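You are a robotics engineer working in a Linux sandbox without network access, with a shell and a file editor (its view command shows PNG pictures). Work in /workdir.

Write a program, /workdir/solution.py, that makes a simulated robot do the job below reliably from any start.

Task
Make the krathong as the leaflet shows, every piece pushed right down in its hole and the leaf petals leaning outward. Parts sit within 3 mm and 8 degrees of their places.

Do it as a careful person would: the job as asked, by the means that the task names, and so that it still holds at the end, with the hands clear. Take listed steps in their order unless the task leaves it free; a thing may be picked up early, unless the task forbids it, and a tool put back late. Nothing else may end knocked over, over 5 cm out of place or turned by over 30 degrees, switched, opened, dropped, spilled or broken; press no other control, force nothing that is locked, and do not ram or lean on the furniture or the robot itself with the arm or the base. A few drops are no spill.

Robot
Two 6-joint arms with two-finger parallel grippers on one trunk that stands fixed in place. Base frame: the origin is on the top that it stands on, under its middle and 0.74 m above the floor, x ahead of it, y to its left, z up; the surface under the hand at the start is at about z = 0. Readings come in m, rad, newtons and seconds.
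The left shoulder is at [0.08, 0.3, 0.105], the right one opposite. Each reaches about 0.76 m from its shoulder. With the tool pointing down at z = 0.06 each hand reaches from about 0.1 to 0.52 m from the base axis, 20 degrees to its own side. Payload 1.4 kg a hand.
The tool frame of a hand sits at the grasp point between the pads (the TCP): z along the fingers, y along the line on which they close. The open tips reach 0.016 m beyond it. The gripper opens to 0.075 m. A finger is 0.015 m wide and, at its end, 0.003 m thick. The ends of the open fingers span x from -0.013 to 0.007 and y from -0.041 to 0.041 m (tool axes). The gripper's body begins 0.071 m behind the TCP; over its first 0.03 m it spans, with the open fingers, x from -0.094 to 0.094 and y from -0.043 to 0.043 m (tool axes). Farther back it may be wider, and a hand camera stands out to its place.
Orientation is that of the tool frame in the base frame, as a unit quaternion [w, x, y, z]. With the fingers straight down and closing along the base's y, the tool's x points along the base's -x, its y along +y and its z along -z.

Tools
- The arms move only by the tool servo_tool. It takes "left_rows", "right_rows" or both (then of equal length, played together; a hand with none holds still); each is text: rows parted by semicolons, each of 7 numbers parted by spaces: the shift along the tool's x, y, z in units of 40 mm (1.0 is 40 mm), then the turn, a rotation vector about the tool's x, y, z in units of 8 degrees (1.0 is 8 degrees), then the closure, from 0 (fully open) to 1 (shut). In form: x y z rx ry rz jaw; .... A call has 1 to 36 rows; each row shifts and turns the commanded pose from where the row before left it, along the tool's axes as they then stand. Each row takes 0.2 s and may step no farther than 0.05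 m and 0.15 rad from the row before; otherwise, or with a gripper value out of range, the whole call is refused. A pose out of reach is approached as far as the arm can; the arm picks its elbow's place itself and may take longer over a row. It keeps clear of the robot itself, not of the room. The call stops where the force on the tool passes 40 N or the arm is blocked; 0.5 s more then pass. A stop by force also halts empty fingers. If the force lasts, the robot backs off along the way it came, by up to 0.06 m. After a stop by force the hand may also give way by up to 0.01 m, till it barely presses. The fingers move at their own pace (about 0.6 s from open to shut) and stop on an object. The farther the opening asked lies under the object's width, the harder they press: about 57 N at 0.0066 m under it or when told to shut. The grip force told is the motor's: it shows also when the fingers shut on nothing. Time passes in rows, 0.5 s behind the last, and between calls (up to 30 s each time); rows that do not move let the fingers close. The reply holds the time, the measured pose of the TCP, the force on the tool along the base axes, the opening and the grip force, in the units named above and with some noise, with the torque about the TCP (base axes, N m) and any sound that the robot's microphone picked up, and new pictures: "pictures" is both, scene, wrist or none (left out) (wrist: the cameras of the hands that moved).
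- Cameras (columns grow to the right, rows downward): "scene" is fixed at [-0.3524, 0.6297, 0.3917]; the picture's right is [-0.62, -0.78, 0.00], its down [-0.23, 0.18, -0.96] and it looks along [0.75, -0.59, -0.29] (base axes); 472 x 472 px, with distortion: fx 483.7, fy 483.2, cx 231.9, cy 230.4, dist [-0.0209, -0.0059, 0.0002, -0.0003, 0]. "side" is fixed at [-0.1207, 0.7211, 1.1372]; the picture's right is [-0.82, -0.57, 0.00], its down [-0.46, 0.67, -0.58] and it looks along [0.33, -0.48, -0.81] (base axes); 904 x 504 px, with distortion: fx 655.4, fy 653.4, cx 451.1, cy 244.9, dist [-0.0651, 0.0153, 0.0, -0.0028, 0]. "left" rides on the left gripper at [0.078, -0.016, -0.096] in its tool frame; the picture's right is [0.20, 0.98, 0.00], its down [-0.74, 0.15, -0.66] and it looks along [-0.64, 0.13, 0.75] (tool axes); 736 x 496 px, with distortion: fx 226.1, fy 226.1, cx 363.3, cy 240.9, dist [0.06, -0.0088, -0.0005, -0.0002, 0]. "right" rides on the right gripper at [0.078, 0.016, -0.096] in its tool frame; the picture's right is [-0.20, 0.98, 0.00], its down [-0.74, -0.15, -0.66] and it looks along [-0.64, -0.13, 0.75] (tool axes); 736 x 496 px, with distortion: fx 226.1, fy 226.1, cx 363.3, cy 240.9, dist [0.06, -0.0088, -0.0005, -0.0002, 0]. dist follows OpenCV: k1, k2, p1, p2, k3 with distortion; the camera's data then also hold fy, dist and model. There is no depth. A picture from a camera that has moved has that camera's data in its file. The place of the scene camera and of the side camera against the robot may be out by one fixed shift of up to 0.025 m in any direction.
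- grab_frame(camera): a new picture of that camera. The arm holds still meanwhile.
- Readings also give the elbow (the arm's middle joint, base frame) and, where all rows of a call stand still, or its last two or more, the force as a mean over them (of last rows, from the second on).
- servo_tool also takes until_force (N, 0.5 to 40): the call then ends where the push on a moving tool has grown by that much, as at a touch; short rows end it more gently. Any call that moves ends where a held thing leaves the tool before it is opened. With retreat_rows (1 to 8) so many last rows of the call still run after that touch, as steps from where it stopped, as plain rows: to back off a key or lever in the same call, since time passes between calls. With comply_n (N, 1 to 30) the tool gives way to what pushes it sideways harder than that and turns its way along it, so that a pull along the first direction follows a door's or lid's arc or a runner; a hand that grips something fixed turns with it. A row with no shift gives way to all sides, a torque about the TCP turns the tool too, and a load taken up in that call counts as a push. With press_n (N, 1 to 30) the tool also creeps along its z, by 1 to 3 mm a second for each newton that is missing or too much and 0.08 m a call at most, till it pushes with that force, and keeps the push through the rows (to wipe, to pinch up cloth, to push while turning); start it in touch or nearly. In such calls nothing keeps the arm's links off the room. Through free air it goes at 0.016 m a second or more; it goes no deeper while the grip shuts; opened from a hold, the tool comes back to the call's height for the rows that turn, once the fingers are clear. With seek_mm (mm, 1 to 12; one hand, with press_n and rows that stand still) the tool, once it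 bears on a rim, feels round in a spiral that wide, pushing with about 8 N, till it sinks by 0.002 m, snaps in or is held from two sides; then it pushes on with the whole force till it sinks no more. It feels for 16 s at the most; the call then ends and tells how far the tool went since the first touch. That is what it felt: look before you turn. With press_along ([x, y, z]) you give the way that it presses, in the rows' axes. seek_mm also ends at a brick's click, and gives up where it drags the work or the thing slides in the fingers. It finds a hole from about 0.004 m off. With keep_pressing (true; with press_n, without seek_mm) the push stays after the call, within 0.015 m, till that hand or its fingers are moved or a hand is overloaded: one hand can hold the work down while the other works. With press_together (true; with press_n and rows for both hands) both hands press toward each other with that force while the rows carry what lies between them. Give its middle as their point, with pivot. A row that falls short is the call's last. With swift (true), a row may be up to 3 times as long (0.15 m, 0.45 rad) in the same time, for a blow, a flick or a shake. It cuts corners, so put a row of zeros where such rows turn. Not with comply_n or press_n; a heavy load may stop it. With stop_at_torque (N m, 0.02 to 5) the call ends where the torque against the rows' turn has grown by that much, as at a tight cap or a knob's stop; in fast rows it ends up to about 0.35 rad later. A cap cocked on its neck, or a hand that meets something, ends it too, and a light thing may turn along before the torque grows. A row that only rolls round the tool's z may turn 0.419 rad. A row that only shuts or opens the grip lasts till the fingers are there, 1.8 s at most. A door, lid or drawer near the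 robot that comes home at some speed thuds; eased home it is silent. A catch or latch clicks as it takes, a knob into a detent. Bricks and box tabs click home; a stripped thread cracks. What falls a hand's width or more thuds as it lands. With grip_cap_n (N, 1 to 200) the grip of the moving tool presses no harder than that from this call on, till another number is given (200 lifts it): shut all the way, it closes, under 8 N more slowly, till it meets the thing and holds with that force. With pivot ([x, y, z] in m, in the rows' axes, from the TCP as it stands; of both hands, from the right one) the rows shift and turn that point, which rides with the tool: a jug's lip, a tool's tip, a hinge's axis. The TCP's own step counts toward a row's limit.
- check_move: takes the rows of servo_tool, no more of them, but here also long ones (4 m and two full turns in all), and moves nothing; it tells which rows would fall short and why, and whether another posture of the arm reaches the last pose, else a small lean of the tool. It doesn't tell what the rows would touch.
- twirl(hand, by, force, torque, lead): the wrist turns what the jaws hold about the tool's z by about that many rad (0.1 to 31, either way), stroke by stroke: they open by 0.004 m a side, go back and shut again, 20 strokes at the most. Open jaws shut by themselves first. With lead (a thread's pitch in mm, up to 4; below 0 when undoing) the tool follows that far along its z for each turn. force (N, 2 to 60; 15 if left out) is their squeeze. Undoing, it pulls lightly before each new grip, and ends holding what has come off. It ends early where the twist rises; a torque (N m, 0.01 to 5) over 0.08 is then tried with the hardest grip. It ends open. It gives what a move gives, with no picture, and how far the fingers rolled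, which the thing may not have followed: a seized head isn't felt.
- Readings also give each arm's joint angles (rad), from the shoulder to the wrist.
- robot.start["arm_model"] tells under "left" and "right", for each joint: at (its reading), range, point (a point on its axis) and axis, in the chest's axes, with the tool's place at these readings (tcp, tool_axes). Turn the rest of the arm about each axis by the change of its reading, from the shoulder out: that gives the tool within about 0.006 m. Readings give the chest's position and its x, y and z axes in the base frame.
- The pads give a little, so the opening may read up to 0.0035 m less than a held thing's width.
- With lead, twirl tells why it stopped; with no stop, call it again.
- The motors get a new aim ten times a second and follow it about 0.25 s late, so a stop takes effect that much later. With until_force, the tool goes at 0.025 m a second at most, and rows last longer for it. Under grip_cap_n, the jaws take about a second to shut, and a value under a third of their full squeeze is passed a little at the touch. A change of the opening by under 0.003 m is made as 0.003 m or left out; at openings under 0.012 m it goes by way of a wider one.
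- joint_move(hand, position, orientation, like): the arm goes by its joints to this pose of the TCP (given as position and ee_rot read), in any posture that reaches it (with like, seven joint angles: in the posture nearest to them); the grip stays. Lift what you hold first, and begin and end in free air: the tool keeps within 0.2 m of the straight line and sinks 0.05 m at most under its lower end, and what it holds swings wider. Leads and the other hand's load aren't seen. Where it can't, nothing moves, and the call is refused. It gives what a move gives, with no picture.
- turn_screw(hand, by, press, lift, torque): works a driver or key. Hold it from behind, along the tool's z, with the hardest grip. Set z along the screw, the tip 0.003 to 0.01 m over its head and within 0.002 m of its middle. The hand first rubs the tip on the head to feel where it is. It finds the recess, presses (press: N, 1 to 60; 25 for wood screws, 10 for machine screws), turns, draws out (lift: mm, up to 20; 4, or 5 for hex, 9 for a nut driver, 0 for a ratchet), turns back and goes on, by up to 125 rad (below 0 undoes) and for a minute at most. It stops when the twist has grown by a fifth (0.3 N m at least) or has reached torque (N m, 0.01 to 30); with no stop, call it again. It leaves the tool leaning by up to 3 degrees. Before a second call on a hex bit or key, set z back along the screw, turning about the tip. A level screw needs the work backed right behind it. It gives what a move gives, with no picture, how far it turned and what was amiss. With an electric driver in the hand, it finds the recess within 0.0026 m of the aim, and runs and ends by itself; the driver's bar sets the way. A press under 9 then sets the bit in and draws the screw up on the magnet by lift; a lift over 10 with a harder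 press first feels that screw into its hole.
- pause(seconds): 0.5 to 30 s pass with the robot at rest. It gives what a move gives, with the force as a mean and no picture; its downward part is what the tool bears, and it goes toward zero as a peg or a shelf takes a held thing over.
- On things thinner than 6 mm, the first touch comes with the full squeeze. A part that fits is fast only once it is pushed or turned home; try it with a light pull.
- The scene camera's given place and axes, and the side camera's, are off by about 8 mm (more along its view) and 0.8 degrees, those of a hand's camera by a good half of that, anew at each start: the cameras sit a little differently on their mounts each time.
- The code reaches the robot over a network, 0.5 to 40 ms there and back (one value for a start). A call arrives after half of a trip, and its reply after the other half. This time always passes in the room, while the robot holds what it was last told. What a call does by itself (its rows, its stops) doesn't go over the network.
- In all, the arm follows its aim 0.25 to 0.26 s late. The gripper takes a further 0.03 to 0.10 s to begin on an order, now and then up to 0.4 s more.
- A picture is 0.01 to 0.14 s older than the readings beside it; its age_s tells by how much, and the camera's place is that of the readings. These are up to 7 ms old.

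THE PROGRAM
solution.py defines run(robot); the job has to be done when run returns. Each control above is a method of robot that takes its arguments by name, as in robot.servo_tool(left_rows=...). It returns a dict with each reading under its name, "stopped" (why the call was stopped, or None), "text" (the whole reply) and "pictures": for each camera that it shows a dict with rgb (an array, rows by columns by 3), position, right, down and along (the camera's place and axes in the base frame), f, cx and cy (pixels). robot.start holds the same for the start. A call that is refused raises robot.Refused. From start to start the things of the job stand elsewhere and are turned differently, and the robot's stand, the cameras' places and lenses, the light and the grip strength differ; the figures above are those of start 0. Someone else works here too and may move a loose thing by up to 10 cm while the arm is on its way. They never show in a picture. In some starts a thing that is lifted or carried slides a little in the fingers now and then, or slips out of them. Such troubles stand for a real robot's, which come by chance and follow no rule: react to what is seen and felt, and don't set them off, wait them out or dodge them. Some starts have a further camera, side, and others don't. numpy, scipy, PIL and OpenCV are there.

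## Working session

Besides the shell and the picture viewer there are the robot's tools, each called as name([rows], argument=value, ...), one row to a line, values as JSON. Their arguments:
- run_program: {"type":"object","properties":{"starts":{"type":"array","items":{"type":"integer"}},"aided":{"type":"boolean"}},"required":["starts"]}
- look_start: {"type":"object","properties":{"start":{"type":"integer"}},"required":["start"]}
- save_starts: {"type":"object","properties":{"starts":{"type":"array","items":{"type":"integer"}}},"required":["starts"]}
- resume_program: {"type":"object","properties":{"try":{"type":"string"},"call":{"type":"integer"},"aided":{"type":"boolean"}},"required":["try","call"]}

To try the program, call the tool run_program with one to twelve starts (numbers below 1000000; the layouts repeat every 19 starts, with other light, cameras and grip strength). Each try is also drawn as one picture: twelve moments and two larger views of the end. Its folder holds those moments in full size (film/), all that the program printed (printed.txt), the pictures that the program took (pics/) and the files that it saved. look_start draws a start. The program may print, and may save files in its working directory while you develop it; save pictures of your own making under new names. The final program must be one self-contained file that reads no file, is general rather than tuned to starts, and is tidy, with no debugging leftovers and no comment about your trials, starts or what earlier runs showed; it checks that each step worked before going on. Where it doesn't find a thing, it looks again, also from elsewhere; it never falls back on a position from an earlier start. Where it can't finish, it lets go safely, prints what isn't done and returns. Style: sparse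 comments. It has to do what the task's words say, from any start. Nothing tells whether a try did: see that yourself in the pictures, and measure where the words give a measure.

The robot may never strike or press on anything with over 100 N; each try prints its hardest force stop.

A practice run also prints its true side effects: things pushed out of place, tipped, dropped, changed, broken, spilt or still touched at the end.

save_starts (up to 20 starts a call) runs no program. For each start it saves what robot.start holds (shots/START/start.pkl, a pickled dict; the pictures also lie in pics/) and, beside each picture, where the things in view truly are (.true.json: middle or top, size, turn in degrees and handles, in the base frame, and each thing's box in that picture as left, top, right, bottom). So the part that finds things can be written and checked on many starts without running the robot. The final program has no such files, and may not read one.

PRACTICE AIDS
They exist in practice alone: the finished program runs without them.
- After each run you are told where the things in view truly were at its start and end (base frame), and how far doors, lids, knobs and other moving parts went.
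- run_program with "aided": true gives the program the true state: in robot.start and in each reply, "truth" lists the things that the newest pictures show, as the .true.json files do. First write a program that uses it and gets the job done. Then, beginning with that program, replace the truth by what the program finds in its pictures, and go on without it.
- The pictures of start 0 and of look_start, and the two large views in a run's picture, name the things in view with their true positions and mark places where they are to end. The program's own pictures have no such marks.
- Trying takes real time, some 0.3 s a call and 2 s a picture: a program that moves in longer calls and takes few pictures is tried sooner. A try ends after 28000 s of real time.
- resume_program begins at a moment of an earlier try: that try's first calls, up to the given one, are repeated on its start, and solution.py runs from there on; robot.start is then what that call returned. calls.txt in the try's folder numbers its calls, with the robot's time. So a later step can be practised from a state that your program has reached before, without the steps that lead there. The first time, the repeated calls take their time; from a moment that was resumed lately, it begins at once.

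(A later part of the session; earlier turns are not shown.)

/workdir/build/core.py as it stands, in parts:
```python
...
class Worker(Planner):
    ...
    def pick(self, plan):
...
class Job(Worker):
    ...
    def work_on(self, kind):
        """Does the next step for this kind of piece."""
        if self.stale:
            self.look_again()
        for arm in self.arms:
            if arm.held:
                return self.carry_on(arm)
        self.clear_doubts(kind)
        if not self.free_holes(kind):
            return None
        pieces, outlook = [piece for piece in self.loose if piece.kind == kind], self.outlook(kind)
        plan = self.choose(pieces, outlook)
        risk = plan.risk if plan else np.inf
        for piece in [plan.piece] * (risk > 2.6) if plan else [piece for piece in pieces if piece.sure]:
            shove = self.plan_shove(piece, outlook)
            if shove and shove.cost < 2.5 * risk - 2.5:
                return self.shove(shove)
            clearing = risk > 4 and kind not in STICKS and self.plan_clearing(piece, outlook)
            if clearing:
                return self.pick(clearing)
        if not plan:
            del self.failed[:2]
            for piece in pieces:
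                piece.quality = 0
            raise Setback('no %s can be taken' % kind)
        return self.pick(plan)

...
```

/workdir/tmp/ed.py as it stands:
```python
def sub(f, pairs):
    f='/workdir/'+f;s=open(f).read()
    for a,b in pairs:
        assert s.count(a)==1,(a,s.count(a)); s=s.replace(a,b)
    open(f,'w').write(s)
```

```bash
cd /workdir; cat dev/devlib.py; cat dev/full.py; cat mk.sh; cat mkself.sh; cat tmp/s10.py
```

```text
"""Practice-only helpers: plain dumps of what the program saw."""
import pickle, time, traceback, cv2, numpy as np
import core as C
def one_thread():
    import ctypes
        L = ctypes.CDLL(lib)
        for name in ('openblas_set_num_threads', 'openblas_set_num_threads64_', 'scipy_openblas_set_num_threads', 'scipy_openblas_set_num_threads64_'):
            if hasattr(L, name): getattr(L, name)(1)
    cv2.setNumThreads(1)
try: one_thread()
except Exception as e: print('threads', e)
np.set_printoptions(precision=2, suppress=True, linewidth=170)
def png(rgb): return cv2.imencode('.png', np.ascontiguousarray(rgb), [cv2.IMWRITE_PNG_COMPRESSION, 1])[1]
def plain_start(start):
    s = dict(start); s['pictures'] = {h: dict(start['pictures'][h]) for h in ('left', 'right')}
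    return s
class Recorder:
    """Mixin: notes every picture with both arms' readings."""
    def look(self, arm, *a):
        view = super().look(arm, *a)
        view.note = dict(hand=arm.hand, q={a.hand: a.q for a in self.arms}, width={a.hand: a.width for a in self.arms})
        if not getattr(self, 'mapped', False): self.__dict__.setdefault('shots', []).append(dict(view.note, png=png(view.rgb)))
        return view
def state(S):
    """The map as plain data."""
    return dict(start=plain_start(S.robot.start), error={a.hand: a.error for a in S.arms}, gains={a.hand: a.gains for a in S.arms},
                mount={a.hand: a.given_mount for a in S.arms},
                base=S.base.T if S.base else None, racks=[r.T for r in S.racks], backdrop=[(b.shape.points, b.T) for b in S.backdrop],
                loose=[(p.kind, p.T, p.quality, p.upright) for p in S.loose], seated={k: (p.kind, p.node.T) for k, p in S.seated.items()},
                held={a.hand: a.held and (a.held.kind, a.held.node.T) for a in S.arms},
                q={a.hand: a.q for a in S.arms}, aim={a.hand: a.aim for a in S.arms}, asked={a.hand: a.asked for a in S.arms},
                extra={k: getattr(S, k) for k in getattr(S, 'KEEP', ())}, lag={a.hand: (a.drift, a.lead) for a in S.arms})
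def set_state(S, d):
    for a in S.arms:
        a.error, a.gains, a.given_mount = d['error'][a.hand], d['gains'][a.hand], d['mount'][a.hand]
        a.q, a.aim, a.asked = d['q'][a.hand], d['aim'][a.hand], d['asked'][a.hand]
        if d['lag'][a.hand] is not None: a.drift, a.lead = d['lag'][a.hand]
    S.base = C.Holder(C.base_shape(tuple(sorted(d['seated']))), C.HOLES, d['base']); S.unseen = []
    S.racks = [C.Holder(C.rack_shape(s), C.rack_holes(s), T) for s, T in zip(C.SIDE, d['racks'])]
    S.backdrop = [C.Thing(C.Shape([C.Solid(P)]), T) for P, T in d['backdrop']]; S.loose = []; S.backdrop[0] = C.post(d['backdrop'][0][0][:, 1].min())
    for kind, T, quality, upright in d['loose']:
        S.loose.append(C.Piece(kind, T)); S.loose[-1].quality, S.loose[-1].upright = quality, upright
    for k, (kind, T) in d['seated'].items():
        S.seated[k] = C.Piece(kind, T); S.seated[k].node.parent = S.base.node
    for p in S.loose: p.node.cover = np.diag(np.repeat([5e-4, .02], 3) ** 2)
    for k, v in d['extra'].items(): setattr(S, k, v)
def dump(S, name='map.pkl'):
    pickle.dump(dict(state(S), shots=S.shots, surveyed=len(S.views)), open(name, 'wb')); S.mapped = True; S.shots = []
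def replay(S, s):
    for a in S.arms: a.q, a.width = s['q'][a.hand], s['width'][a.hand]
    a = getattr(S, s['hand']); o = S.other(a)
    return C.View(a, cv2.imdecode(s['png'], 1), a.blockers(3) + o.blockers())
def restore(path, cls=None, views=True):
    d = pickle.load(open(path, 'rb'))
    class R: start = d['start']
    S = (cls or C.Scout)(R()); set_state(S, d); S.shots = d['shots']
    if views:
        V = [replay(S, s) for s in d['shots']]; S.views, S.later = V[:d['surveyed']], V[d['surveyed']:]
    for a in S.arms: a.q, a.width = d['q'][a.hand], d['asked'][a.hand]
    return S
class Logged:
    """Wraps the robot: keeps every reply, prints the stops."""
    def __init__(self, robot):
        self.robot, self.start, self.Refused, self.log = robot, robot.start, robot.Refused, []
    def __getattr__(self, name):
        def call(**k):
            r = getattr(self.robot, name)(**k)
            self.log.append((name, k, {a: b for a, b in r.items() if a not in ('pictures', 'text')}))
            why = r.get('stopped') or next((v for a, v in r.items() if 'out of reach' in a), None)
            if name == 'joint_move': print('  call', len(self.log), 'joint_move', k['hand'])
            if why and name == 'servo_tool':
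                h = 'left' if 'left_rows' in k else 'right'
                print('  call', len(self.log), h, str(why)[:90], np.delete(r[h + '_joint angles'], 2), np.round(r[h + '_ft_force']))
            return r
        return call
def crop(view, things, t, half=.05, n=240, gamma=.7, others=None):
    Cm = view.camera(); d = np.asarray(t) - Cm[:3, 3]; R = C.frame(d, np.cross(d, C.EZ + [1e-3, 0, 0])); g = np.linspace(-half, half, n); X_, Y_ = np.meshgrid(g, g)
    W = np.asarray(t) + X_[..., None] * R[:, 0] + Y_[..., None] * R[:, 1]
    im = cv2.remap(np.ascontiguousarray((view.rgb * view.arm.gains)[..., ::-1]).astype(np.float32), view.pixel(W).astype(np.float32), None, cv2.INTER_CUBIC)
    im = (255 * (im.clip(0, 255) / 255.) ** gamma).astype(np.uint8); ff = C.norm(d) * (n - 1) / 2 / half
    for tg in things:
        m = C.match(view, tg, others or things, 2)
        if m is None: continue
        p = (C.apply(tg.T, m.P) - Cm[:3, 3]) @ R; uv = p[:, :2] / p[:, 2:] * ff + (n - 1) / 2
        for u, w, e in zip(uv, m.weight, m.miss):
            if np.abs(u).max() < 3000: cv2.circle(im, (int(round(u[0] * 16)), int(round(u[1] * 16))), 12, (255, 255, 0) if w > .3 and abs(e) < 1.2 else (0, 0, 255), -1, cv2.LINE_AA, 4)
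    return im
def six(T): x = C.untwist(T); return '[%.1f %.1f %.1f|%.1f %.1f %.1f]' % (*x[:3] * 1e3, *np.degrees(x[3:]))
class Tracer(Recorder):
    """Mixin: a log of the steps in log.txt, crops of every fit in fits/, and a state to resume from at each step."""
    base_calls = 0
    def calls(self): return self.base_calls + len(self.robot.log)
    def say(self, *a):
        with open('log.txt', 'a') as f: print('%d' % self.calls(), *a, file=f)
    def checkpoint(self, what):
        import os; os.makedirs('states', exist_ok=True)
        if self.robot.log and self.robot.log[-1][0] != 'servo_tool': self.grip(self.left, self.left.asked)
        pickle.dump(dict(state(self), calls=self.calls()), open('states/%04d.pkl' % self.calls(), 'wb')); self.say('==', what, '(%.0f s, cpu %.0f, %d MB)' % (time.time() - self.t0, time.process_time(), __import__('resource').getrusage(0).ru_maxrss / 1024))
    quiet = False
    def fix(self, arms, pieces, holders=()):
        before = [p.node.T for p in pieces]; seen = super().fix(arms, pieces, holders)
        seen.drawn = [*holders, *(self.seated.values() if self.base in holders else ()), *pieces]
        if pieces and not self.quiet: self.note(seen, pieces[0], before[0])
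        return seen
    def gone(self, matches, holder):
        out = super().gone(matches, holder); a = C.agreement(matches, holder, ['dark', 'light']); self.share = 'sh%.2f/%d' % a
        if holder is self.base and self.seated:
            b = np.array([C.agreement(matches, p, ['green', 'yellow']) for p in self.seated.values()]); self.share += ',%.2f/%d' % (b[:, 0] @ b[:, 1] / max(b[:, 1].sum(), 1), b[:, 1].sum())
        if out: self.say('  gone', self.holders().index(holder), self.share)
        return out
    share = ''
    def note(self, seen, p, before):
        import os; os.makedirs('fits', exist_ok=True)
        at = C.apply(p.T, [0, 0, .015 if p.kind != 'incense' else .03])
        for v in seen.views:
            im = crop(v, seen.drawn, at, .055 if p.kind == 'petal' else .045, others=seen.others); cv2.putText(im, '%d%s q%.2f' % (self.calls(), v.arm.hand[0], p.quality), (2, 12), 0, .45, (255, 255, 255))
            cv2.imwrite('fits/%04d%s.jpg' % (self.calls(), v.arm.hand[0]), im, [cv2.IMWRITE_JPEG_QUALITY, 92])
        k = getattr(self, 'target', None); holder = [a for a in self.arms if a.held is p]
        self.say('  fix', p.kind[:3], 'q%.2f' % p.quality, 'moved', six(C.inv(before) @ p.node.T), 'dr', *['%.1f' % (1e3 * C.norm(v.node.T[:3, 3] - v.node.prior[:3, 3])) for v in seen.views],
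                 *(['hole', '%.1f|%.1f' % tuple(np.multiply(C.off_place(p.kind, C.inv(self.hole(k)) @ p.T), [1e3, 1 / C.DEG])), 'tip', np.round(1e3 * C.apply(C.inv(self.hole(k)) @ p.T, C.TIP), 1), 's%.2f' % (1e3 * C.tip_doubt(p)[0])] if k is not None else []),
                 *['w%.1f f%.1f l%d' % (a.width * 1e3, a.squeeze, C.lean(p.node.T) / C.DEG) for a in holder], self.share); self.share = ''
    def pick(self, plan):
        self.checkpoint('pick %s %s tilt %d by %s  lean %d risk %.1f cost %.1f' % (plan.piece.kind, plan.piece.centre.round(3), np.degrees(np.arccos(plan.piece.T[2, 2].clip(-1, 1))), plan.arm.hand,
                        C.lean(C.inv(plan.G)) / C.DEG, plan.risk, plan.cost))
        return super().pick(plan)
    def close(self, arm, *a):
        n = len(self.robot.log); ok = super().close(arm, *a)
        self.say('  closed', a[0].kind, ok, *['%s%.1f/%.1f' % (c[0][0], c[2][arm.hand + '_grip_width'] * 1e3, c[2][arm.hand + '_gripper_force']) for c in self.robot.log[n:]]); return ok
    def attempted(self, step, *a):
        def wrapped(*a):
            try: return step(*a)
            except C.Setback as why:
                tb = traceback.extract_tb(why.__traceback__); self.say('!! SETBACK', why, '<', ' '.join(f.name for f in tb[1:] if 'devlib' not in f.filename)); raise
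            except Exception:
                self.say('!!!! BUG', traceback.format_exc()[-600:].replace('\n', ' | ')); raise C.Setback('bug')
        import io, contextlib
        with contextlib.redirect_stdout(io.StringIO()) as out: ok = super().attempted(wrapped, *a)
        for line in out.getvalue().split('\n'):
            if line.startswith('  call'): self.say(line)
        return ok
    def look_closer(self, spot, *a, **k):
        super().look_closer(spot, *a, **k); self.say('  closer', spot.round(3), a, [(p.kind[:3], '%.2f' % p.quality, int(np.degrees(np.arccos(p.T[2, 2].clip(-1, 1))))) for p in self.loose if C.norm((p.centre - spot)[:2]) < .13])
    def look_again(self, *a):
        self.checkpoint('look again'); super().look_again(*a); self.say('  missing', {k: self.missing(k) for k in C.COUNTS})
    def seat(self, piece, k):
        super().seat(piece, k); self.say('++ SEATED', k, piece.kind)
    def suspects(self, views, holes, unseen):
        out = super().suspects(views, holes, unseen)
        for k in holes:
            p = self.seated[k]; m = [x for x in (C.match(v, p, self.things(), 1.5) for v in views) if x]
            self.say('  fix-seated' if k not in out else '  suspect', k, 'q%.2f n%d' % (C.quality(m, p), C.agreement(m, p)[1]), six(C.inv(C.HOLES[k][1]) @ p.node.T))
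        return out
    def inspect(self, holes):
        if holes: self.checkpoint('inspect %s' % (holes if len(holes) < 5 else len(holes)))
        return super().inspect(holes)
    def shove(self, plan):
        self.checkpoint('shove %s by %s to %s cost %.1f' % (plan.piece.centre.round(3), plan.arm.hand, plan.end[:2, 3].round(3), plan.cost)); return super().shove(plan)
    def trace_base(self, views):
        T = self.base.T; super().trace_base(views); self.say('  base moved', six(C.inv(T) @ self.base.T))
    def set_in(self, arm, k, *a):
        self.checkpoint('set %s in %d by %s lean %d' % (arm.held.kind, k, arm.hand, C.lean(arm.held.node.T) / C.DEG)); self.target = k
        try: return super().set_in(arm, k, *a)
        finally: self.target = None
    def upright(self, arm, plan):
        self.checkpoint('upright %s by %s lean %d swing %d cost %.1f at %s' % (arm.held.kind, arm.hand, C.lean(arm.held.node.T) / C.DEG, plan.swing / C.DEG, plan.cost, arm.tool(plan.q)[:3, 3].round(2)))
        super().upright(arm, plan); T = arm.held.node.T; self.say('  lean now %d hold %.1f' % (C.lean(T) / C.DEG, 1e3 * C.in_pads(C.apply(T, C.GRIPS[arm.held.kind].line)).max()))
    def lay_down(self, arm, *a):
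        self.checkpoint('lay down %s by %s' % (arm.held.kind, arm.hand)); return super().lay_down(arm, *a)
    def check_hold(self, arm, *a, **k):
        before = arm.held.node.T; self.quiet = True
        try: seen = super().check_hold(arm, *a, **k)
        finally: self.quiet = False
        self.note(seen, arm.held, before); return seen
def begin(cls, robot, path=None):
    """A job on this robot, from the start or from a saved state."""
    if not path:
        S = cls(Logged(robot))
    else:
        d = pickle.load(open(path, 'rb')); now = robot.start; L = Logged(robot); L.start = d['start']; S = cls(L); set_state(S, d)
        S.base_calls = d.get('calls', 0)
        for a in S.arms:
            a.read(now); h = d['held'][a.hand]
            if now['time_s'] < .5: a.aim, a.asked, a.drift, a.lead, S.base_calls = a.q, C.OPEN, np.eye(4), np.zeros(3), 0
            if h:
                a.held = C.Piece(h[0], h[1]); g = C.GRIPS[h[0]]; a.held.quality = .6
                a.held.shape = C.piece_shape(h[0], round(min(a.width / g.width, 1), 2) if h[0] not in C.STICKS else 1.); a.held.node.cover = np.diag(np.repeat([1e-3, .04], 3) ** 2)
    S.t0 = time.time(); S.mapped = bool(path); return S
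def true_names(S):
    """Practice only: the simulator's numbering of the mapped pieces."""
    import sys; sys.path.insert(0, '/workdir/tmp'); from truth import start_truth
    soft = [p for p in S.loose if p.kind not in C.STICKS]; P = np.array([p.centre for p in soft])
    n = min(range(19), key=lambda n: C.cdist(P, [t['centre'] for t in start_truth(n)]).min(1).mean()); T = start_truth(n); names = {}
    for p in soft:
        same = [t for t in T if p.kind in t['name']]; k = C.cdist([p.centre], [t['centre'] for t in same]).argmin()
        names[p] = '%s%d@%s' % (p.kind, k + 1, np.round(same[k]['centre'][:2], 2))
    return n, names
def saved_map(robot, pattern='/workdir/runs/0*_start*/map.pkl'):
    """The newest map saved for this very start."""
    import glob
    for p in sorted(glob.glob(pattern))[::-1]:
        try: s = pickle.load(open(p, 'rb'))['start']
        except Exception: continue
        a, b = s['pictures']['left'], robot.start['pictures']['left']
        if np.abs(cv2.blur(a['rgb'], (9, 9)).astype(float) - cv2.blur(b['rgb'], (9, 9))).mean() < 1.5 and p.split('/')[-2][:3] >= '035': return p
    raise SystemExit('no map of this start')
from devlib import *
from core import *
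class Dev(Tracer, Job):
    def look_around(self):
        super().look_around(); self.checkpoint('mapped %s' % {k: self.missing(k) for k in COUNTS}); dump(self)
def run(robot):
    S = begin(Dev, robot)
    try: S.make()
    except Exception: traceback.print_exc()
    S.checkpoint('end'); pickle.dump(S.robot.log, open('calls.pkl', 'wb'))
#!/bin/bash
# mk.sh [dev-file]: builds build/core.py; with a dev file, solution.py becomes that file (imports a frozen copy of core)
cd /workdir; cat prog/[a-z]_*.py > build/core.py
if [ -n "$1" ]; then v=$(date +%d%H%M%S); mkdir -p build/v$v; cp build/core.py dev/devlib.py build/v$v/
 { echo "import sys; sys.path.insert(0, '/workdir/build/v$v')"; cat "$1"; } > solution.py; echo v$v; fi
#!/bin/bash
# self-contained dev build: the program plus the tracer
cd /workdir; ./mk.sh
{ cat build/core.py; echo; echo "C = SimpleNamespace(**globals())"; grep -v "^import core as C" dev/devlib.py; grep -v "^from \(devlib\|core\)" dev/full.py; } > solution.py
python -c "import ast;ast.parse(open('solution.py').read())" && python -c "import solution" && echo ok
from rp import *
import time
class J(Job):
    def shove(S,plan): print('  -> shove',plan.arm.hand,'cost %.1f'%plan.cost,plan.end[:2,3])
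    def pick(S,plan): print('  -> pick',plan.piece.kind,plan.piece.centre,plan.arm.hand,'risk %.1f cost %.1f'%(plan.risk,plan.cost),plan.outlook.holes,plan.outlook.demand);S.plan=plan
    def clear_doubts(S,kind): pass
S=resume('048_start38',533,J);t=time.process_time();S.turn='amaranth'
S.work_on('amaranth');print('cpu %.1f'%(time.process_time()-t))
p=S.plan;arm=p.arm;S.loose.remove(p.piece);arm.width=.004;S.hold(arm,'incense',inv(squared('incense',p.G)))
s=S.plan_setting(arm,S.outlook('incense'),arm.held.node.T[None])[0];print(s.cost,s.hole,S.hole(s.hole)[:3,3])
print('rest',S.plan_rest(arm,S.outlook('incense'))[:3,3])
arm.held=None;S.loose.append(Piece('incense',S.hole(s.hole)));S.work_on('amaranth')
for run,call in (('049_start32',541),('049_start32',1420),('046_start30',1746)):
    d=pickle.load(open('/workdir/runs/%s/states/%04d.pkl'%(run,call),'rb'))
    class R: start=dict(d['start'],time_s=9);Refused=Exception
    S=begin(Job,R,'/workdir/runs/%s/states/%04d.pkl'%(run,call));arm=[a for a in S.arms if a.held][0];S.turn=arm.held.kind
    T=S.plan_rest(arm,S.outlook(arm.held.kind));print(run,call,None if T is None else (T[:3,3],T[:3,2],apply(T@arm.held.node.T,arm.held.shape.points)[:,2].min()*1e3))
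```

```bash
cd /workdir; cat > tmp/e_a.py <<'EOF'
from ed import sub
sub('prog/j_job.py',[("""        risk = plan.risk if plan else np.inf
        for piece in [plan.piece] * (risk > 2.6) if plan else [piece for piece in pieces if piece.sure]:
""","""        if plan and plan.risk < 2.6:
            return self.pick(plan)
        risk = plan.risk if plan else np.inf
        for piece in [plan.piece] if plan else [piece for piece in pieces if piece.sure]:
""")])
EOF
cd tmp && python e_a.py; cd ..; ./mk.sh; grep -n '\] \* (' build/core.py; cd tmp; time python s10.py 2>&1 | tail -20
```

```text
790:    return norm(P - a - t[..., None] * (b - a))
1446:        spot = P[np.argmax([(share[near] ** 4).sum() for near in around] * (share > 0.3))]
1975:            skews = turn(EZ, DEG * np.array([0, -18, 18] * (kind == 'petal') or [0]))
2449:        hiding += [Thing(piece.shape.solids[-1], arm.tool() @ piece.node.T)] * (piece.kind in FLOWERS)
2655:        self.failed = self.failed[-7:] + [self.attempt] * (self.attempt is not None)
  -> pick incense [ 0.43 -0.34  0.07] right risk 0.0 cost 0.6 [22, 23, 24] [3.68 2.3  0.27]
cpu 10.7
0.6154370473955 24 [ 0.34 -0.23  0.03]
rest [ 0.14 -0.07  0.03]
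  -> pick amaranth [ 0.46 -0.34  0.03] right risk 0.7 cost 2.2 [3] [0.]
049_start32 541 (array([ 0.15, -0.16,  0.02]), array([ 0.28,  0.06, -0.96]), np.float64(0.9999999999996713))
049_start32 1420 None
046_start30 1746 (array([0.5 , 0.27, 0.03]), array([ 0.13, -0.77, -0.62]), np.float64(1.0000000000000433))
real	0m22.325s
user	0m20.748s
sys	0m1.200s
```

```bash
cd /workdir; cat prog/f_find.py prog/g_scout.py
```

```text
# ---------------------------------------------------------------- finding the pieces

MAIN_TINT = {'petal': 'green', 'marigold': 'orange', 'amaranth': 'purple', 'candle': 'yellow', 'incense': 'red'}
FLOWERS, STICKS = ('marigold', 'amaranth'), ('candle', 'incense')
SURE = {'petal': 0.62, 'marigold': 0.55, 'amaranth': 0.55, 'candle': 0.55, 'incense': 0.42}
# The rack's holes in which an incense stick may stand for a while.
SPARE = 'amaranth'
# Points just outside a petal's outline.
PETAL_RIM = MM * mirrored([(5, 0, -21), (15, 0, -10), (20, 0, -6), (28, 0, 2), (28, 2, 15), (28, 3, 28), (21, 8, 42), (14, 13, 55)])


class Piece(Thing):
    def __init__(self, kind, T, spread=(6 * MM, 12 * DEG)):
        super().__init__(piece_shape(kind), T, spread)
        self.kind, self.quality, self.upright = kind, 1.0, False

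    @property
    def centre(self):
        return apply(self.T, self.shape.hull.centre)

    @property
    def sure(self):
        return bool(self.quality > SURE[self.kind])

    def overlaps(self, other):
        inner = apply(self.T, probes(self.kind)[0])
        return isinstance(other, Piece) and (norm(self.centre - other.centre) < 9 * MM
                                             or (other.distance(inner) < 0).mean() > 0.4)


def votes(views, P, tints, partly=0.0):
    """The share of the pictures in which each point shows each tint; another piece's tint counts partly."""
    table = np.array([[1.0 if name == tint else partly * (name in MAIN_TINT.values()) for tint in tints] for name in TINTS])
    total, count = np.zeros((len(P), len(tints))), np.full((len(P), 1), 0.4)
    for view in views:
        seen = view.tint_at(P)
        weight = ((seen != TINTS.index('hidden')) * np.minimum(0.3 / norm(P - view.eye()), 1) ** 3)[:, None]
        total += weight * table[seen]
        count += weight
    return total / count


def best_views(views, point, count, things=()):
    """The nearest pictures that show the point."""
    around = point + 0.015 * np.eye(4, 3)
    ranked = sorted((norm(view.eye() - point), k) for k, view in enumerate(views) if view.sees(around, things).sum() > 2)
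    return [views[k] for n, (far, k) in enumerate(ranked[:count]) if n < 3 or far < 1.7 * ranked[0][0]]


@functools.lru_cache(None)
def probes(kind):
    """Points just inside a piece's parts, with their tints and weights."""
    points, tints, weights = [], [], []
    for solid in piece_shape(kind).solids:
        if solid.colour in TINTS:
            inner = solid.points.mean(0) + (solid.points - solid.points.mean(0)) * (0.8 if solid.radius > 6 * MM else 0.3)
            if kind in STICKS:
                inner = along(solid.points[:, 2].min().clip(0) * EZ, solid.points[:, 2].max() * EZ, 2 * MM)
            chosen = [inner.mean(0)]
            for _ in range(int(solid.radius / (3 * MM))):
                chosen.append(inner[cdist(inner, chosen).min(1).argmax()])
            points += chosen
            tints += [solid.colour] * len(chosen)
            weights += [len(chosen) ** -0.6] * len(chosen)
    return np.array(points), tints, np.array(weights) / sum(weights)


def clearance(P, things):
    """How far points are from the table and the things."""
    return gaps(P, 0.0, things)


def ground_under(spot, things):
    column = spot * [1, 1, 0] + np.arange(100, -1, -1)[:, None] * 0.5 * MM * EZ
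    return column[np.argmax(clearance(column, things) <= 0)]


def likely_poses(views, kind, spot, known, count=5):
    """Poses round the spot at which the piece rests on something, and its parts show their tints in the pictures."""
    points, tints, weights = probes(kind)
    names, main = sorted(set(tints)), points[np.array(tints) == MAIN_TINT[kind]].mean(0)
    corners = piece_shape(kind).points[::1 if kind == 'petal' else 3]
    step, cells = 2.2 * MM, int((min(norm(corners - main).max(), 0.06) + 0.018) / (2.2 * MM))
    grid = spot + step * np.moveaxis(np.mgrid[-cells:cells + 1, -cells:cells + 1, -cells:cells + 1], 0, -1)
    free, field = clearance(grid, known), np.zeros(grid.shape[:3] + (len(names),), np.float32)
    field[free > -2 * MM] = votes(views, grid[free > -2 * MM], names, 0.5)
    field = ndimage.gaussian_filter(field, (0.6, 0.6, 0.6, 0))
    which = [names.index(tint) for tint in tints]

    def cell(T, P):
        return tuple(np.moveaxis(np.rint((apply(T, P) - spot) / step).astype(int).clip(-cells, cells) + cells, -1, 0))

    def merit(T):
        lowest = free[cell(T, corners)].min(-1)
        spill = field[(*cell(T, PETAL_RIM), names.index('green'))].mean(-1) if kind == 'petal' else 0
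        return field[(*cell(T, points), which)] @ weights - 0.6 * spill - 25 * (np.abs(lowest) - 2.5 * MM).clip(0, 0.01)

    n = 24000 if kind == 'petal' else 6000
    R = (turn(EZ, RNG.uniform(-np.pi, np.pi, n)) @ turn(EX, RNG.normal(np.pi / 2, 0.6, n))
         @ turn(EZ, np.pi * RNG.integers(2, size=n) + RNG.normal(0, 0.6, n)))
    T = pose(R, RNG.normal(spot, 8 * MM, (n, 3)) - R @ main)
    if kind == 'petal':
        bud, odds = points[tints.index('white')], field[..., names.index('white')].ravel().astype(float) ** 8 + 1e-12
        T[::2, :3, 3] = grid.reshape(-1, 3)[RNG.choice(len(odds), n // 2, p=odds / odds.sum())] - R[::2] @ bud
    T = T[norm(apply(T, main) - spot) < 0.03]
    for keep, scale in ((400, 1), (300, 0.7), (200, 0.5), (150, 0.4), (100, 0.3), (100, 0.2), (100, 0.15)):
        T = T[np.argsort(-merit(T))[:keep]]
        moves = RNG.normal(size=(len(T), 16, 6)) * np.repeat([3 * MM, 12 * DEG], 3) * scale
        moves[:, 0] = 0
        pivots = pose(p=points[RNG.integers(len(points), size=(len(T), 16))])
        T = T[:, None] @ pivots @ twist(moves) @ inv(pivots)
        T = T[np.arange(len(T)), merit(T).argmax(1)]
    chosen = []
    for each in T[np.argsort(-merit(T))]:
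        if merit(each) > 0.25 and all(differ(kind, each, other) for other in chosen):
            chosen.append(each)
    return chosen[:count]


def differ(kind, A, B):
    far, wide = gap(A, B)
    return far > 8 * MM or (wide if kind == 'petal' else norm(A[:3, 2] - B[:3, 2])) > 0.45


def turned_over(T):
    """The pose of a petal that has the same outline but shows its other face."""
    return T @ pose(turn(unit([0, 0.24, 1]), np.pi))


def fanned(T, count=16):
    """Poses of an incense stick that share its red foot; the rest has no tint of its own, and may lie on either side."""
    turns = rot(RNG.normal(0, 3 * DEG, (count, 3))) @ turn(EX, np.pi * (np.arange(count) % 2))
    return T @ pose(turns, -2.5 * MM * EZ) @ pose(p=2.5 * MM * EZ)


def quality(matches, piece):
    """How well a piece's parts and marks lie on the edges: each colour counts by the root of its length."""
    parts = np.array([agreement(matches, piece, [colour]) for colour in np.unique(piece.shape.colours)])
    return parts[:, 0] @ np.sqrt(parts[:, 1]) / (np.sqrt(parts[:, 1]).sum() + 1)


def evidence(matches, piece, doubt):
    """What speaks for a piece's pose; parts that it puts out of sight add nothing."""
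    colours = np.unique(piece.shape.colours)
    parts = np.array([agreement(matches, piece, [colour]) for colour in colours])
    return (parts[:, 0] - 0.3 - doubt) @ (parts[:, 1] * np.where(np.isin(colours, BLOSSOMS), 0.3, 1))


def fitted(views, kind, T, others, upright=False):
    """A piece moved from T onto the pictures' edges. Its quality is less where it lacks its tint, floats or sinks."""
    piece = Piece(kind, T, ((4 * MM, 4 * MM, 0.5 * MM), (DEG, DEG, 4 * DEG)) if upright else (6 * MM, 12 * DEG))
    piece.quality = quality(fit(views, [piece], others, (5, 3, 2, 1.5), [view.node for view in views]), piece)
    piece.upright = upright
    if kind != 'incense':
        piece.quality -= max(0.4 - tint_share(views, piece), 0)
    if not upright:
        resting = piece.shape.solids[-1] if kind in FLOWERS else piece.shape
        sunk, floating = (clearance(apply(piece.T, part.points), others).min() for part in (piece.shape, resting))
        piece.quality -= 0.05 + 30 * (max(-sunk - 3 * MM, 0) + max(floating - 3 * MM, 0))
        if kind in STICKS:
            axis = apply(piece.T, np.outer(np.linspace(0, piece.shape.points[:, 2].max(), 20), EZ))
            piece.quality -= 0.7 * (clearance(axis + 2 * MM * EZ, others) < 0).mean()
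    return piece


def tint_share(views, piece):
    points, tints, _ = probes(piece.kind)
    tint = MAIN_TINT[piece.kind]
    return votes(views, apply(piece.T, points[np.array(tints) == tint]), [tint]).mean()


def piece_in(views, kind, hole, known):
    """The piece that stands in a hole, if there seems to be one."""
    views = best_views(views, hole[:3, 3] + 0.025 * EZ, 9, known)
    poses = [hole, hole @ pose(turn(EZ, np.pi))][:1 + (kind == 'petal')]
    tries = [fitted(views, kind, T, known, True) for T in poses
             if len(views) > 1 and (kind == 'incense' or tint_share(views, Piece(kind, T)) > 0.4)]
    return max(tries, key=lambda piece: piece.quality, default=None)


def piece_at(views, kind, spot, known):
    """The piece that best explains what the pictures show at the spot."""
    views, tries = best_views(views, spot + 5 * MM * EZ, 9, [thing for thing in known if isinstance(thing, Holder)]), []
    if len(views) < 2:
        return None
    if kind in FLOWERS:
        ground = ground_under(spot, [thing for thing in known if isinstance(thing, Holder)])
        for R in (np.eye(3), turn(EX, np.pi)):
            tries.append(fitted(views, kind, pose(R, ground - (piece_shape(kind).points @ R[2]).min() * EZ), known, True))
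            if tries[-1].quality > SURE[kind] + 0.15:
                return tries[-1]
    for T in likely_poses(views, kind, spot, known):
        tries.append(fitted(views, kind, T, known))
        if kind == 'petal':
            tries.append(fitted(views, kind, turned_over(tries[-1].T), known))
        if kind == 'incense':
            tries += [fitted(views, kind, each, known) for each in fanned(tries[-1].T)]
        if max(piece.quality for piece in tries) > SURE[kind] + 0.1:
            break
    return max(tries, key=lambda piece: piece.quality, default=None)


def find_pieces(views, kind, count, P, known):
    """Up to so many pieces of a kind that lie among the points and are not known yet; the clearest are taken first."""
    found, tree = [], cKDTree(P)

    def claim():
        for view in views:
            view.claim([thing for thing in known + found if isinstance(thing, Piece)])

    def take(piece, least):
        if piece and piece.quality > least and not any(piece.overlaps(other) for other in known + found):
            found.append(piece)
            claim()

    claim()
    for rack in known:
        for name, T in rack.holes[::-1] if isinstance(rack, Holder) else ():
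            fits = name == kind or (kind, name) == ('incense', SPARE) and rack.holes is not HOLES
            if fits and len(found) < count and tree.query((rack.T @ T)[:3, 3])[0] < 0.01:
                take(piece_in(views, kind, rack.T @ T, known + found), SURE[kind])
    if len(found) == count:
        return found
    P = P[votes(views, P, [MAIN_TINT[kind]])[:, 0] > 0.25]
    P = P[clearance(P, known) < 0.033]
    around, untried, doubtful = cKDTree(P).query_ball_point(P, 13 * MM), np.ones(len(P), bool), []
    for _ in range(3 * (count - len(found)) + 7):
        share = votes(views, P, [MAIN_TINT[kind]])[:, 0] * untried
        if len(found) == count or not (share > 0.3).any():
            break
        spot = P[np.argmax([(share[near] ** 4).sum() for near in around] * (share > 0.3))]
        piece = piece_at(views, kind, spot, known + found)
        take(piece, SURE[kind])
        if piece in found:
            untried |= norm(P - piece.centre) < 0.06
        elif piece:
            doubtful.append(piece)
        untried &= norm(P - spot) > 20 * MM
    for piece in sorted(doubtful, key=lambda piece: -piece.quality):
        take(piece, 0.3 if len(found) < count else 1)
    return found


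# ---------------------------------------------------------------- the map of the table

COUNTS = Counter(kind for kind, _ in HOLES)
HOLDER_PLAY = (2 * MM, 2 * MM, 0.3 * MM), (0.05 * DEG, 0.05 * DEG, 0.5 * DEG)


def post(y):
    return block((-0.5, y, 0), (0.9, 0.95, 1))


def lattice(low, high, step):
    return np.stack(np.meshgrid(*map(np.arange, low, high, np.broadcast_to(step, 3)), indexing='ij'), -1).reshape(-1, 3)


class Scout(Rig):
    """Looks the table over, and keeps a map of what is on it."""

    def __init__(self, robot):
        super().__init__(robot)
        self.base, self.racks, self.loose, self.seated = None, [], [], {}
        self.views, self.sightings = [], []
        # Where things may be before the cameras have shown them.
        self.backdrop = [post(0.47), block((0.47, -0.8, 0), (0.9, 0.7, 0.33))]
        self.unseen = [block((0.12, -0.8, 0), (0.7, 0.7, 0.15))]

    def holders(self):
        return [self.base] * bool(self.base) + self.racks

    def things(self, *but):
        return [thing for thing in self.holders() + list(self.seated.values()) + self.loose if thing not in but]

    def obstacles(self, *but):
        return STAND + self.backdrop + self.unseen + self.things(*but)

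    def carried(self):
        return [Thing(arm.held.shape, arm.tool() @ arm.held.node.T) for arm in self.arms if arm.held]

    def park(self):
        for arm in self.arms:
            self.travel(arm, PARK, make_way=True)

    def rise(self):
        for arm in self.arms:
            self.play(arm, arm.q - np.outer(np.linspace(0.05, 0.45, 6), np.eye(6)[1]))
        self.park()

    def recalibrate(self):
        calibrate(self.arms, self.sightings)
        for view in self.views:
            view.renew()

    def balance(self, view, T):
        """Sets the camera's gains so that the base's top has its known colour."""
        P = apply(T, np.vstack([ring(r * MM, n=30) for r in range(12, 72, 5)]))
        view.arm.gains *= np.float32(BASE_COLOUR / np.median(view.colour(view.pixel(P[view.sees(P)])), 0))

    def study_base(self, arm, count=6):
        """Looks at the base from postures as unlike as can be, and learns the arm's errors from that."""
        postures = []
        for attempt in range(count + 12):
            guess = self.base.T if self.base else pose(p=(0.3, -0.02, BASE_TOP))
            q = self.viewpoints(arm, guess[:3, 3], (0.22, 0.32) if postures else (0.3, 0.35),
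                                (45 if postures else 62, 90))
            top = apply(guess, np.vstack([ring(0.09 if postures else 0.17), ring(0.05, n=10), ring(0.015, n=10)]))
            worth = self.in_sight(arm, q, top).mean(1) ** 4 * RNG.uniform(0.8, 1, len(q))
            if postures:
                worth *= cdist(q, postures, w=[2, 2, 2, 1, 1, 0.4]).min(1)
            try:
                self.travel(arm, q[np.argmax(worth)])
            except Setback:
                continue
            view = self.look(arm)
            self.views.append(view)
            T = locate_base(view, guess, 0.15 if postures else 0.27)
            if T is None:
                continue
            base = self.base or Holder(base_shape(), HOLES, pose(turn(EZ, heading(T[:, 0])), [*T[:2, 3], BASE_TOP]))
            seen = sighting(view, base, T)
            if seen:
                if not postures:
                    self.balance(view, T)
                self.base = base
                postures.append(arm.q)
                self.sightings.append(seen)
                self.recalibrate()
            if len(postures) == count:
                return
        if len(postures) < 3:
            raise Setback('the base was not found')

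    def survey(self, arm, points, count, distance, earlier=(), hiding=()):
        """Pictures that, with the earlier ones, show the points from several sides."""
        def sharpness(rays):
            return np.minimum(distance[0] * 1.2 / norm(rays), 1) ** 1.5

        views = []
        for _ in range(count + 3):
            q = self.viewpoints(arm, points, distance, (35, 90)) if len(views) < count else []
            if not len(q):
                break
            eyes = (arm.tool(q) @ arm.mount())[:, :3, 3]
            rays = points - eyes[:, None]
            worth = self.in_sight(arm, q, points) * sharpness(rays)
            for thing in hiding:
                worth *= [~thing.crossed(eye, points) for eye in eyes]
            for view in [*earlier, *views]:
                old = points - view.eye()
                alike = np.exp(-(norm(unit(rays) - unit(old)) / 0.4) ** 2)
                worth *= 1 - view.sees(points) * sharpness(old) * (0.4 + 0.55 * alike)
            try:
                self.travel(arm, q[np.argmax(worth.sum(1))])
            except Setback:
                continue
            views.append(self.look(arm, self.carried()))
        return views

    def field(self, step, heights=(0.02, 0.021)):
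        """Points over the table where pieces may be."""
        edge = self.racks[1].T[1, 3] - BOARD[1] - 0.12 if self.racks else -0.72
        P = lattice((-0.03, edge, heights[0]), (0.58, 0.66, heights[1]), step)
        for thing in STAND + self.backdrop if self.racks else STAND:
            P = P[thing.distance(P * [1, 1, 0] + 5 * MM * EZ) > 0]
        return P[np.min([norm(P - foot(hand)) for hand in SIDE], 0) < 0.57]

    def sweep(self, arm, count, earlier=()):
        P = self.field(0.04)
        P = P[(P[:, 1] * SIDE[arm.hand] > -0.04) & (np.abs(norm(P - foot(arm.hand)) - 0.3) < 0.25) & (P[:, 0] > 0.04)]
        views = self.survey(arm, P, count, (0.24, 0.34), earlier)
        self.travel(arm, PARK, make_way=True)
        return views

    def find_racks(self, views):
        racks = [locate_rack([view for view in views if view.arm is arm], arm.hand) for arm in self.arms]
        if None in racks:
            return False
        self.racks = racks
        edge = apply(racks[0].T, racks[0].shape.points)[:, 1].max()
        basket = block((BOARD[0] + 8 * MM, -0.25, 0), (0.45, BOARD[1], 0.15), racks[1].T)
        far = min(rack.T[0, 3] for rack in racks) + BOARD[0]
        self.backdrop = [post(edge + 0.12), basket, locate_leaflet(views) or block((far, -0.3, 0), (0.9, 0.4, 0.33))]
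        return True

    def pin(self, holders, play):
        """Sets what is known before a fit: holders are about where they were, and seated pieces in their holes."""
        for holder in holders:
            holder.node.reset(holder.T, play)
        for k, piece in self.seated.items():
            last = piece.node.T
            piece.node.reset(HOLES[k][1], (0.5 * MM, 2 * DEG))
            piece.node.T = last
        return [*holders, *(self.seated.values() if self.base in holders else ())]

    def align(self, views, reaches=(5, 3, 2, 1.5)):
        """Fits the pictures' poses and the holders' to each other."""
        return fit(views, self.pin(self.holders(), HOLDER_PLAY), self.things(), reaches)

    def gone(self, matches, holder):
        """Whether the pictures show that the base or a rack is not where the map has it."""
        parts = [agreement(matches, holder, ['dark', 'light'])]
        parts += [agreement(matches, piece, ['green', 'yellow']) for piece in self.seated.values() if holder is self.base]
        shares, counts = np.transpose(parts)
        return counts.sum() > 40 and shares @ counts < (0.2 + 0.1 * (np.arange(len(counts)) > 0)) @ counts

    def trace_base(self, views):
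        """Finds the base anew, by its free holes and the tints of the pieces in it."""
        step, centre, yaw = 2 * MM, self.base.T[:3, 3], heading(self.base.T[:, 0])
        grid = level_grid(centre, 0.22, step)
        spots = np.vstack([dark_spots(view, centre, 0.22)[:, :3] for view in views] + [-EZ])
        free = np.exp(-(cKDTree(spots).query(grid)[0] / (4 * MM)) ** 2)
        tints = votes(views, grid.reshape(-1, 3) + 14 * MM * EZ, list(MAIN_TINT.values())).T.reshape((-1,) + free.shape)
        filled = dict(zip(MAIN_TINT, ndimage.gaussian_filter(tints, (0, 3, 3))))
        best = -np.inf, None
        for bend in DEG * np.arange(-180, 180, 2):
            R = turn(EZ, yaw + bend)
            score = sum(np.roll(filled[kind] if k in self.seated else free, -np.int32(np.rint(R @ T[:3, 3] / step))[:2], (0, 1))
                        for k, (kind, T) in enumerate(HOLES)) - 0.15 * abs(bend)
            if score.max() > best[0]:
                best = score.max(), pose(R, grid.reshape(-1, 3)[score.argmax()] * [1, 1, 0] + BASE_TOP * EZ)
        self.base.node.reset(best[1])

    def missing(self, kind):
        known = list(self.seated.values()) + [arm.held for arm in self.arms if arm.held] + self.loose
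        return COUNTS[kind] - sum(piece.kind == kind and piece.sure for piece in known)

    def update(self, views, P):
        """Fits the map's pieces among the points to the pictures, and looks there for those that are missing."""
        tree = cKDTree(P)
        for piece in sorted(self.loose, key=lambda piece: -piece.quality):
            showing = best_views(views, piece.centre, 9, self.holders())
            if len(showing) > 1 and tree.query(piece.centre)[0] < 0.015:
                self.loose.remove(piece)
                piece = fitted(showing, piece.kind, piece.T, self.things(), piece.upright)
                self.loose += [piece] * piece.sure
        for kind in COUNTS:
            if self.missing(kind):
                self.loose += find_pieces(views, kind, self.missing(kind), P, self.things())
                doubtful = sorted((piece for piece in self.loose if piece.kind == kind and not piece.sure),
                                  key=lambda piece: -piece.quality)
                self.loose = [piece for piece in self.loose if piece not in doubtful[self.missing(kind):]]

    def look_closer(self, spot, radius=0.06, count=4):
        """Takes new pictures of a place from near by, and maps it anew."""
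        points = spot + ring(0.5 * radius, 0.01, 6)
        views = []
        for arm in sorted(self.arms, key=lambda arm: norm(foot(arm.hand) - spot)):
            if len(views) < 3:
                views += self.survey(arm, points, count, (0.1 + radius, 0.18 + radius), views, self.holders())
        if len(views) > 1:
            self.align(views)
            P = self.field((4 * MM, 4 * MM, 6 * MM), (4 * MM, 0.08))
            self.update(views, P[norm((P - spot)[:, :2]) < radius])

    def search(self, views):
        self.align(views, (8, 4, 2, 1.5))
        self.update(views, self.field((5 * MM, 5 * MM, 6 * MM), (4 * MM, 0.07)))
        self.unseen = []
        for piece in list(self.loose):
            if piece in self.loose and not piece.sure:
                self.look_closer(piece.centre)

    def look_around(self):
        self.rise()
        for arm in self.arms:
            self.study_base(arm)
            self.views += self.sweep(arm, 5)
        for _ in range(3):
            found = self.find_racks(self.views)
            for arm in self.arms:
                self.views += self.sweep(arm, 4, self.views)
            if found:
                break
        else:
            raise Setback('the racks were not found')
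        for _ in range(2):
            seen = (sighting(view, holder, holder.T) for view in self.views for holder in self.holders())
            self.sightings = [each for each in seen if each]
            self.recalibrate()
        self.find_racks(self.views)
        self.search(self.views)
```

```bash
cd /workdir; ./mkself.sh; rm -rf prog_050; cp -r prog prog_050
```

```text
ok
```

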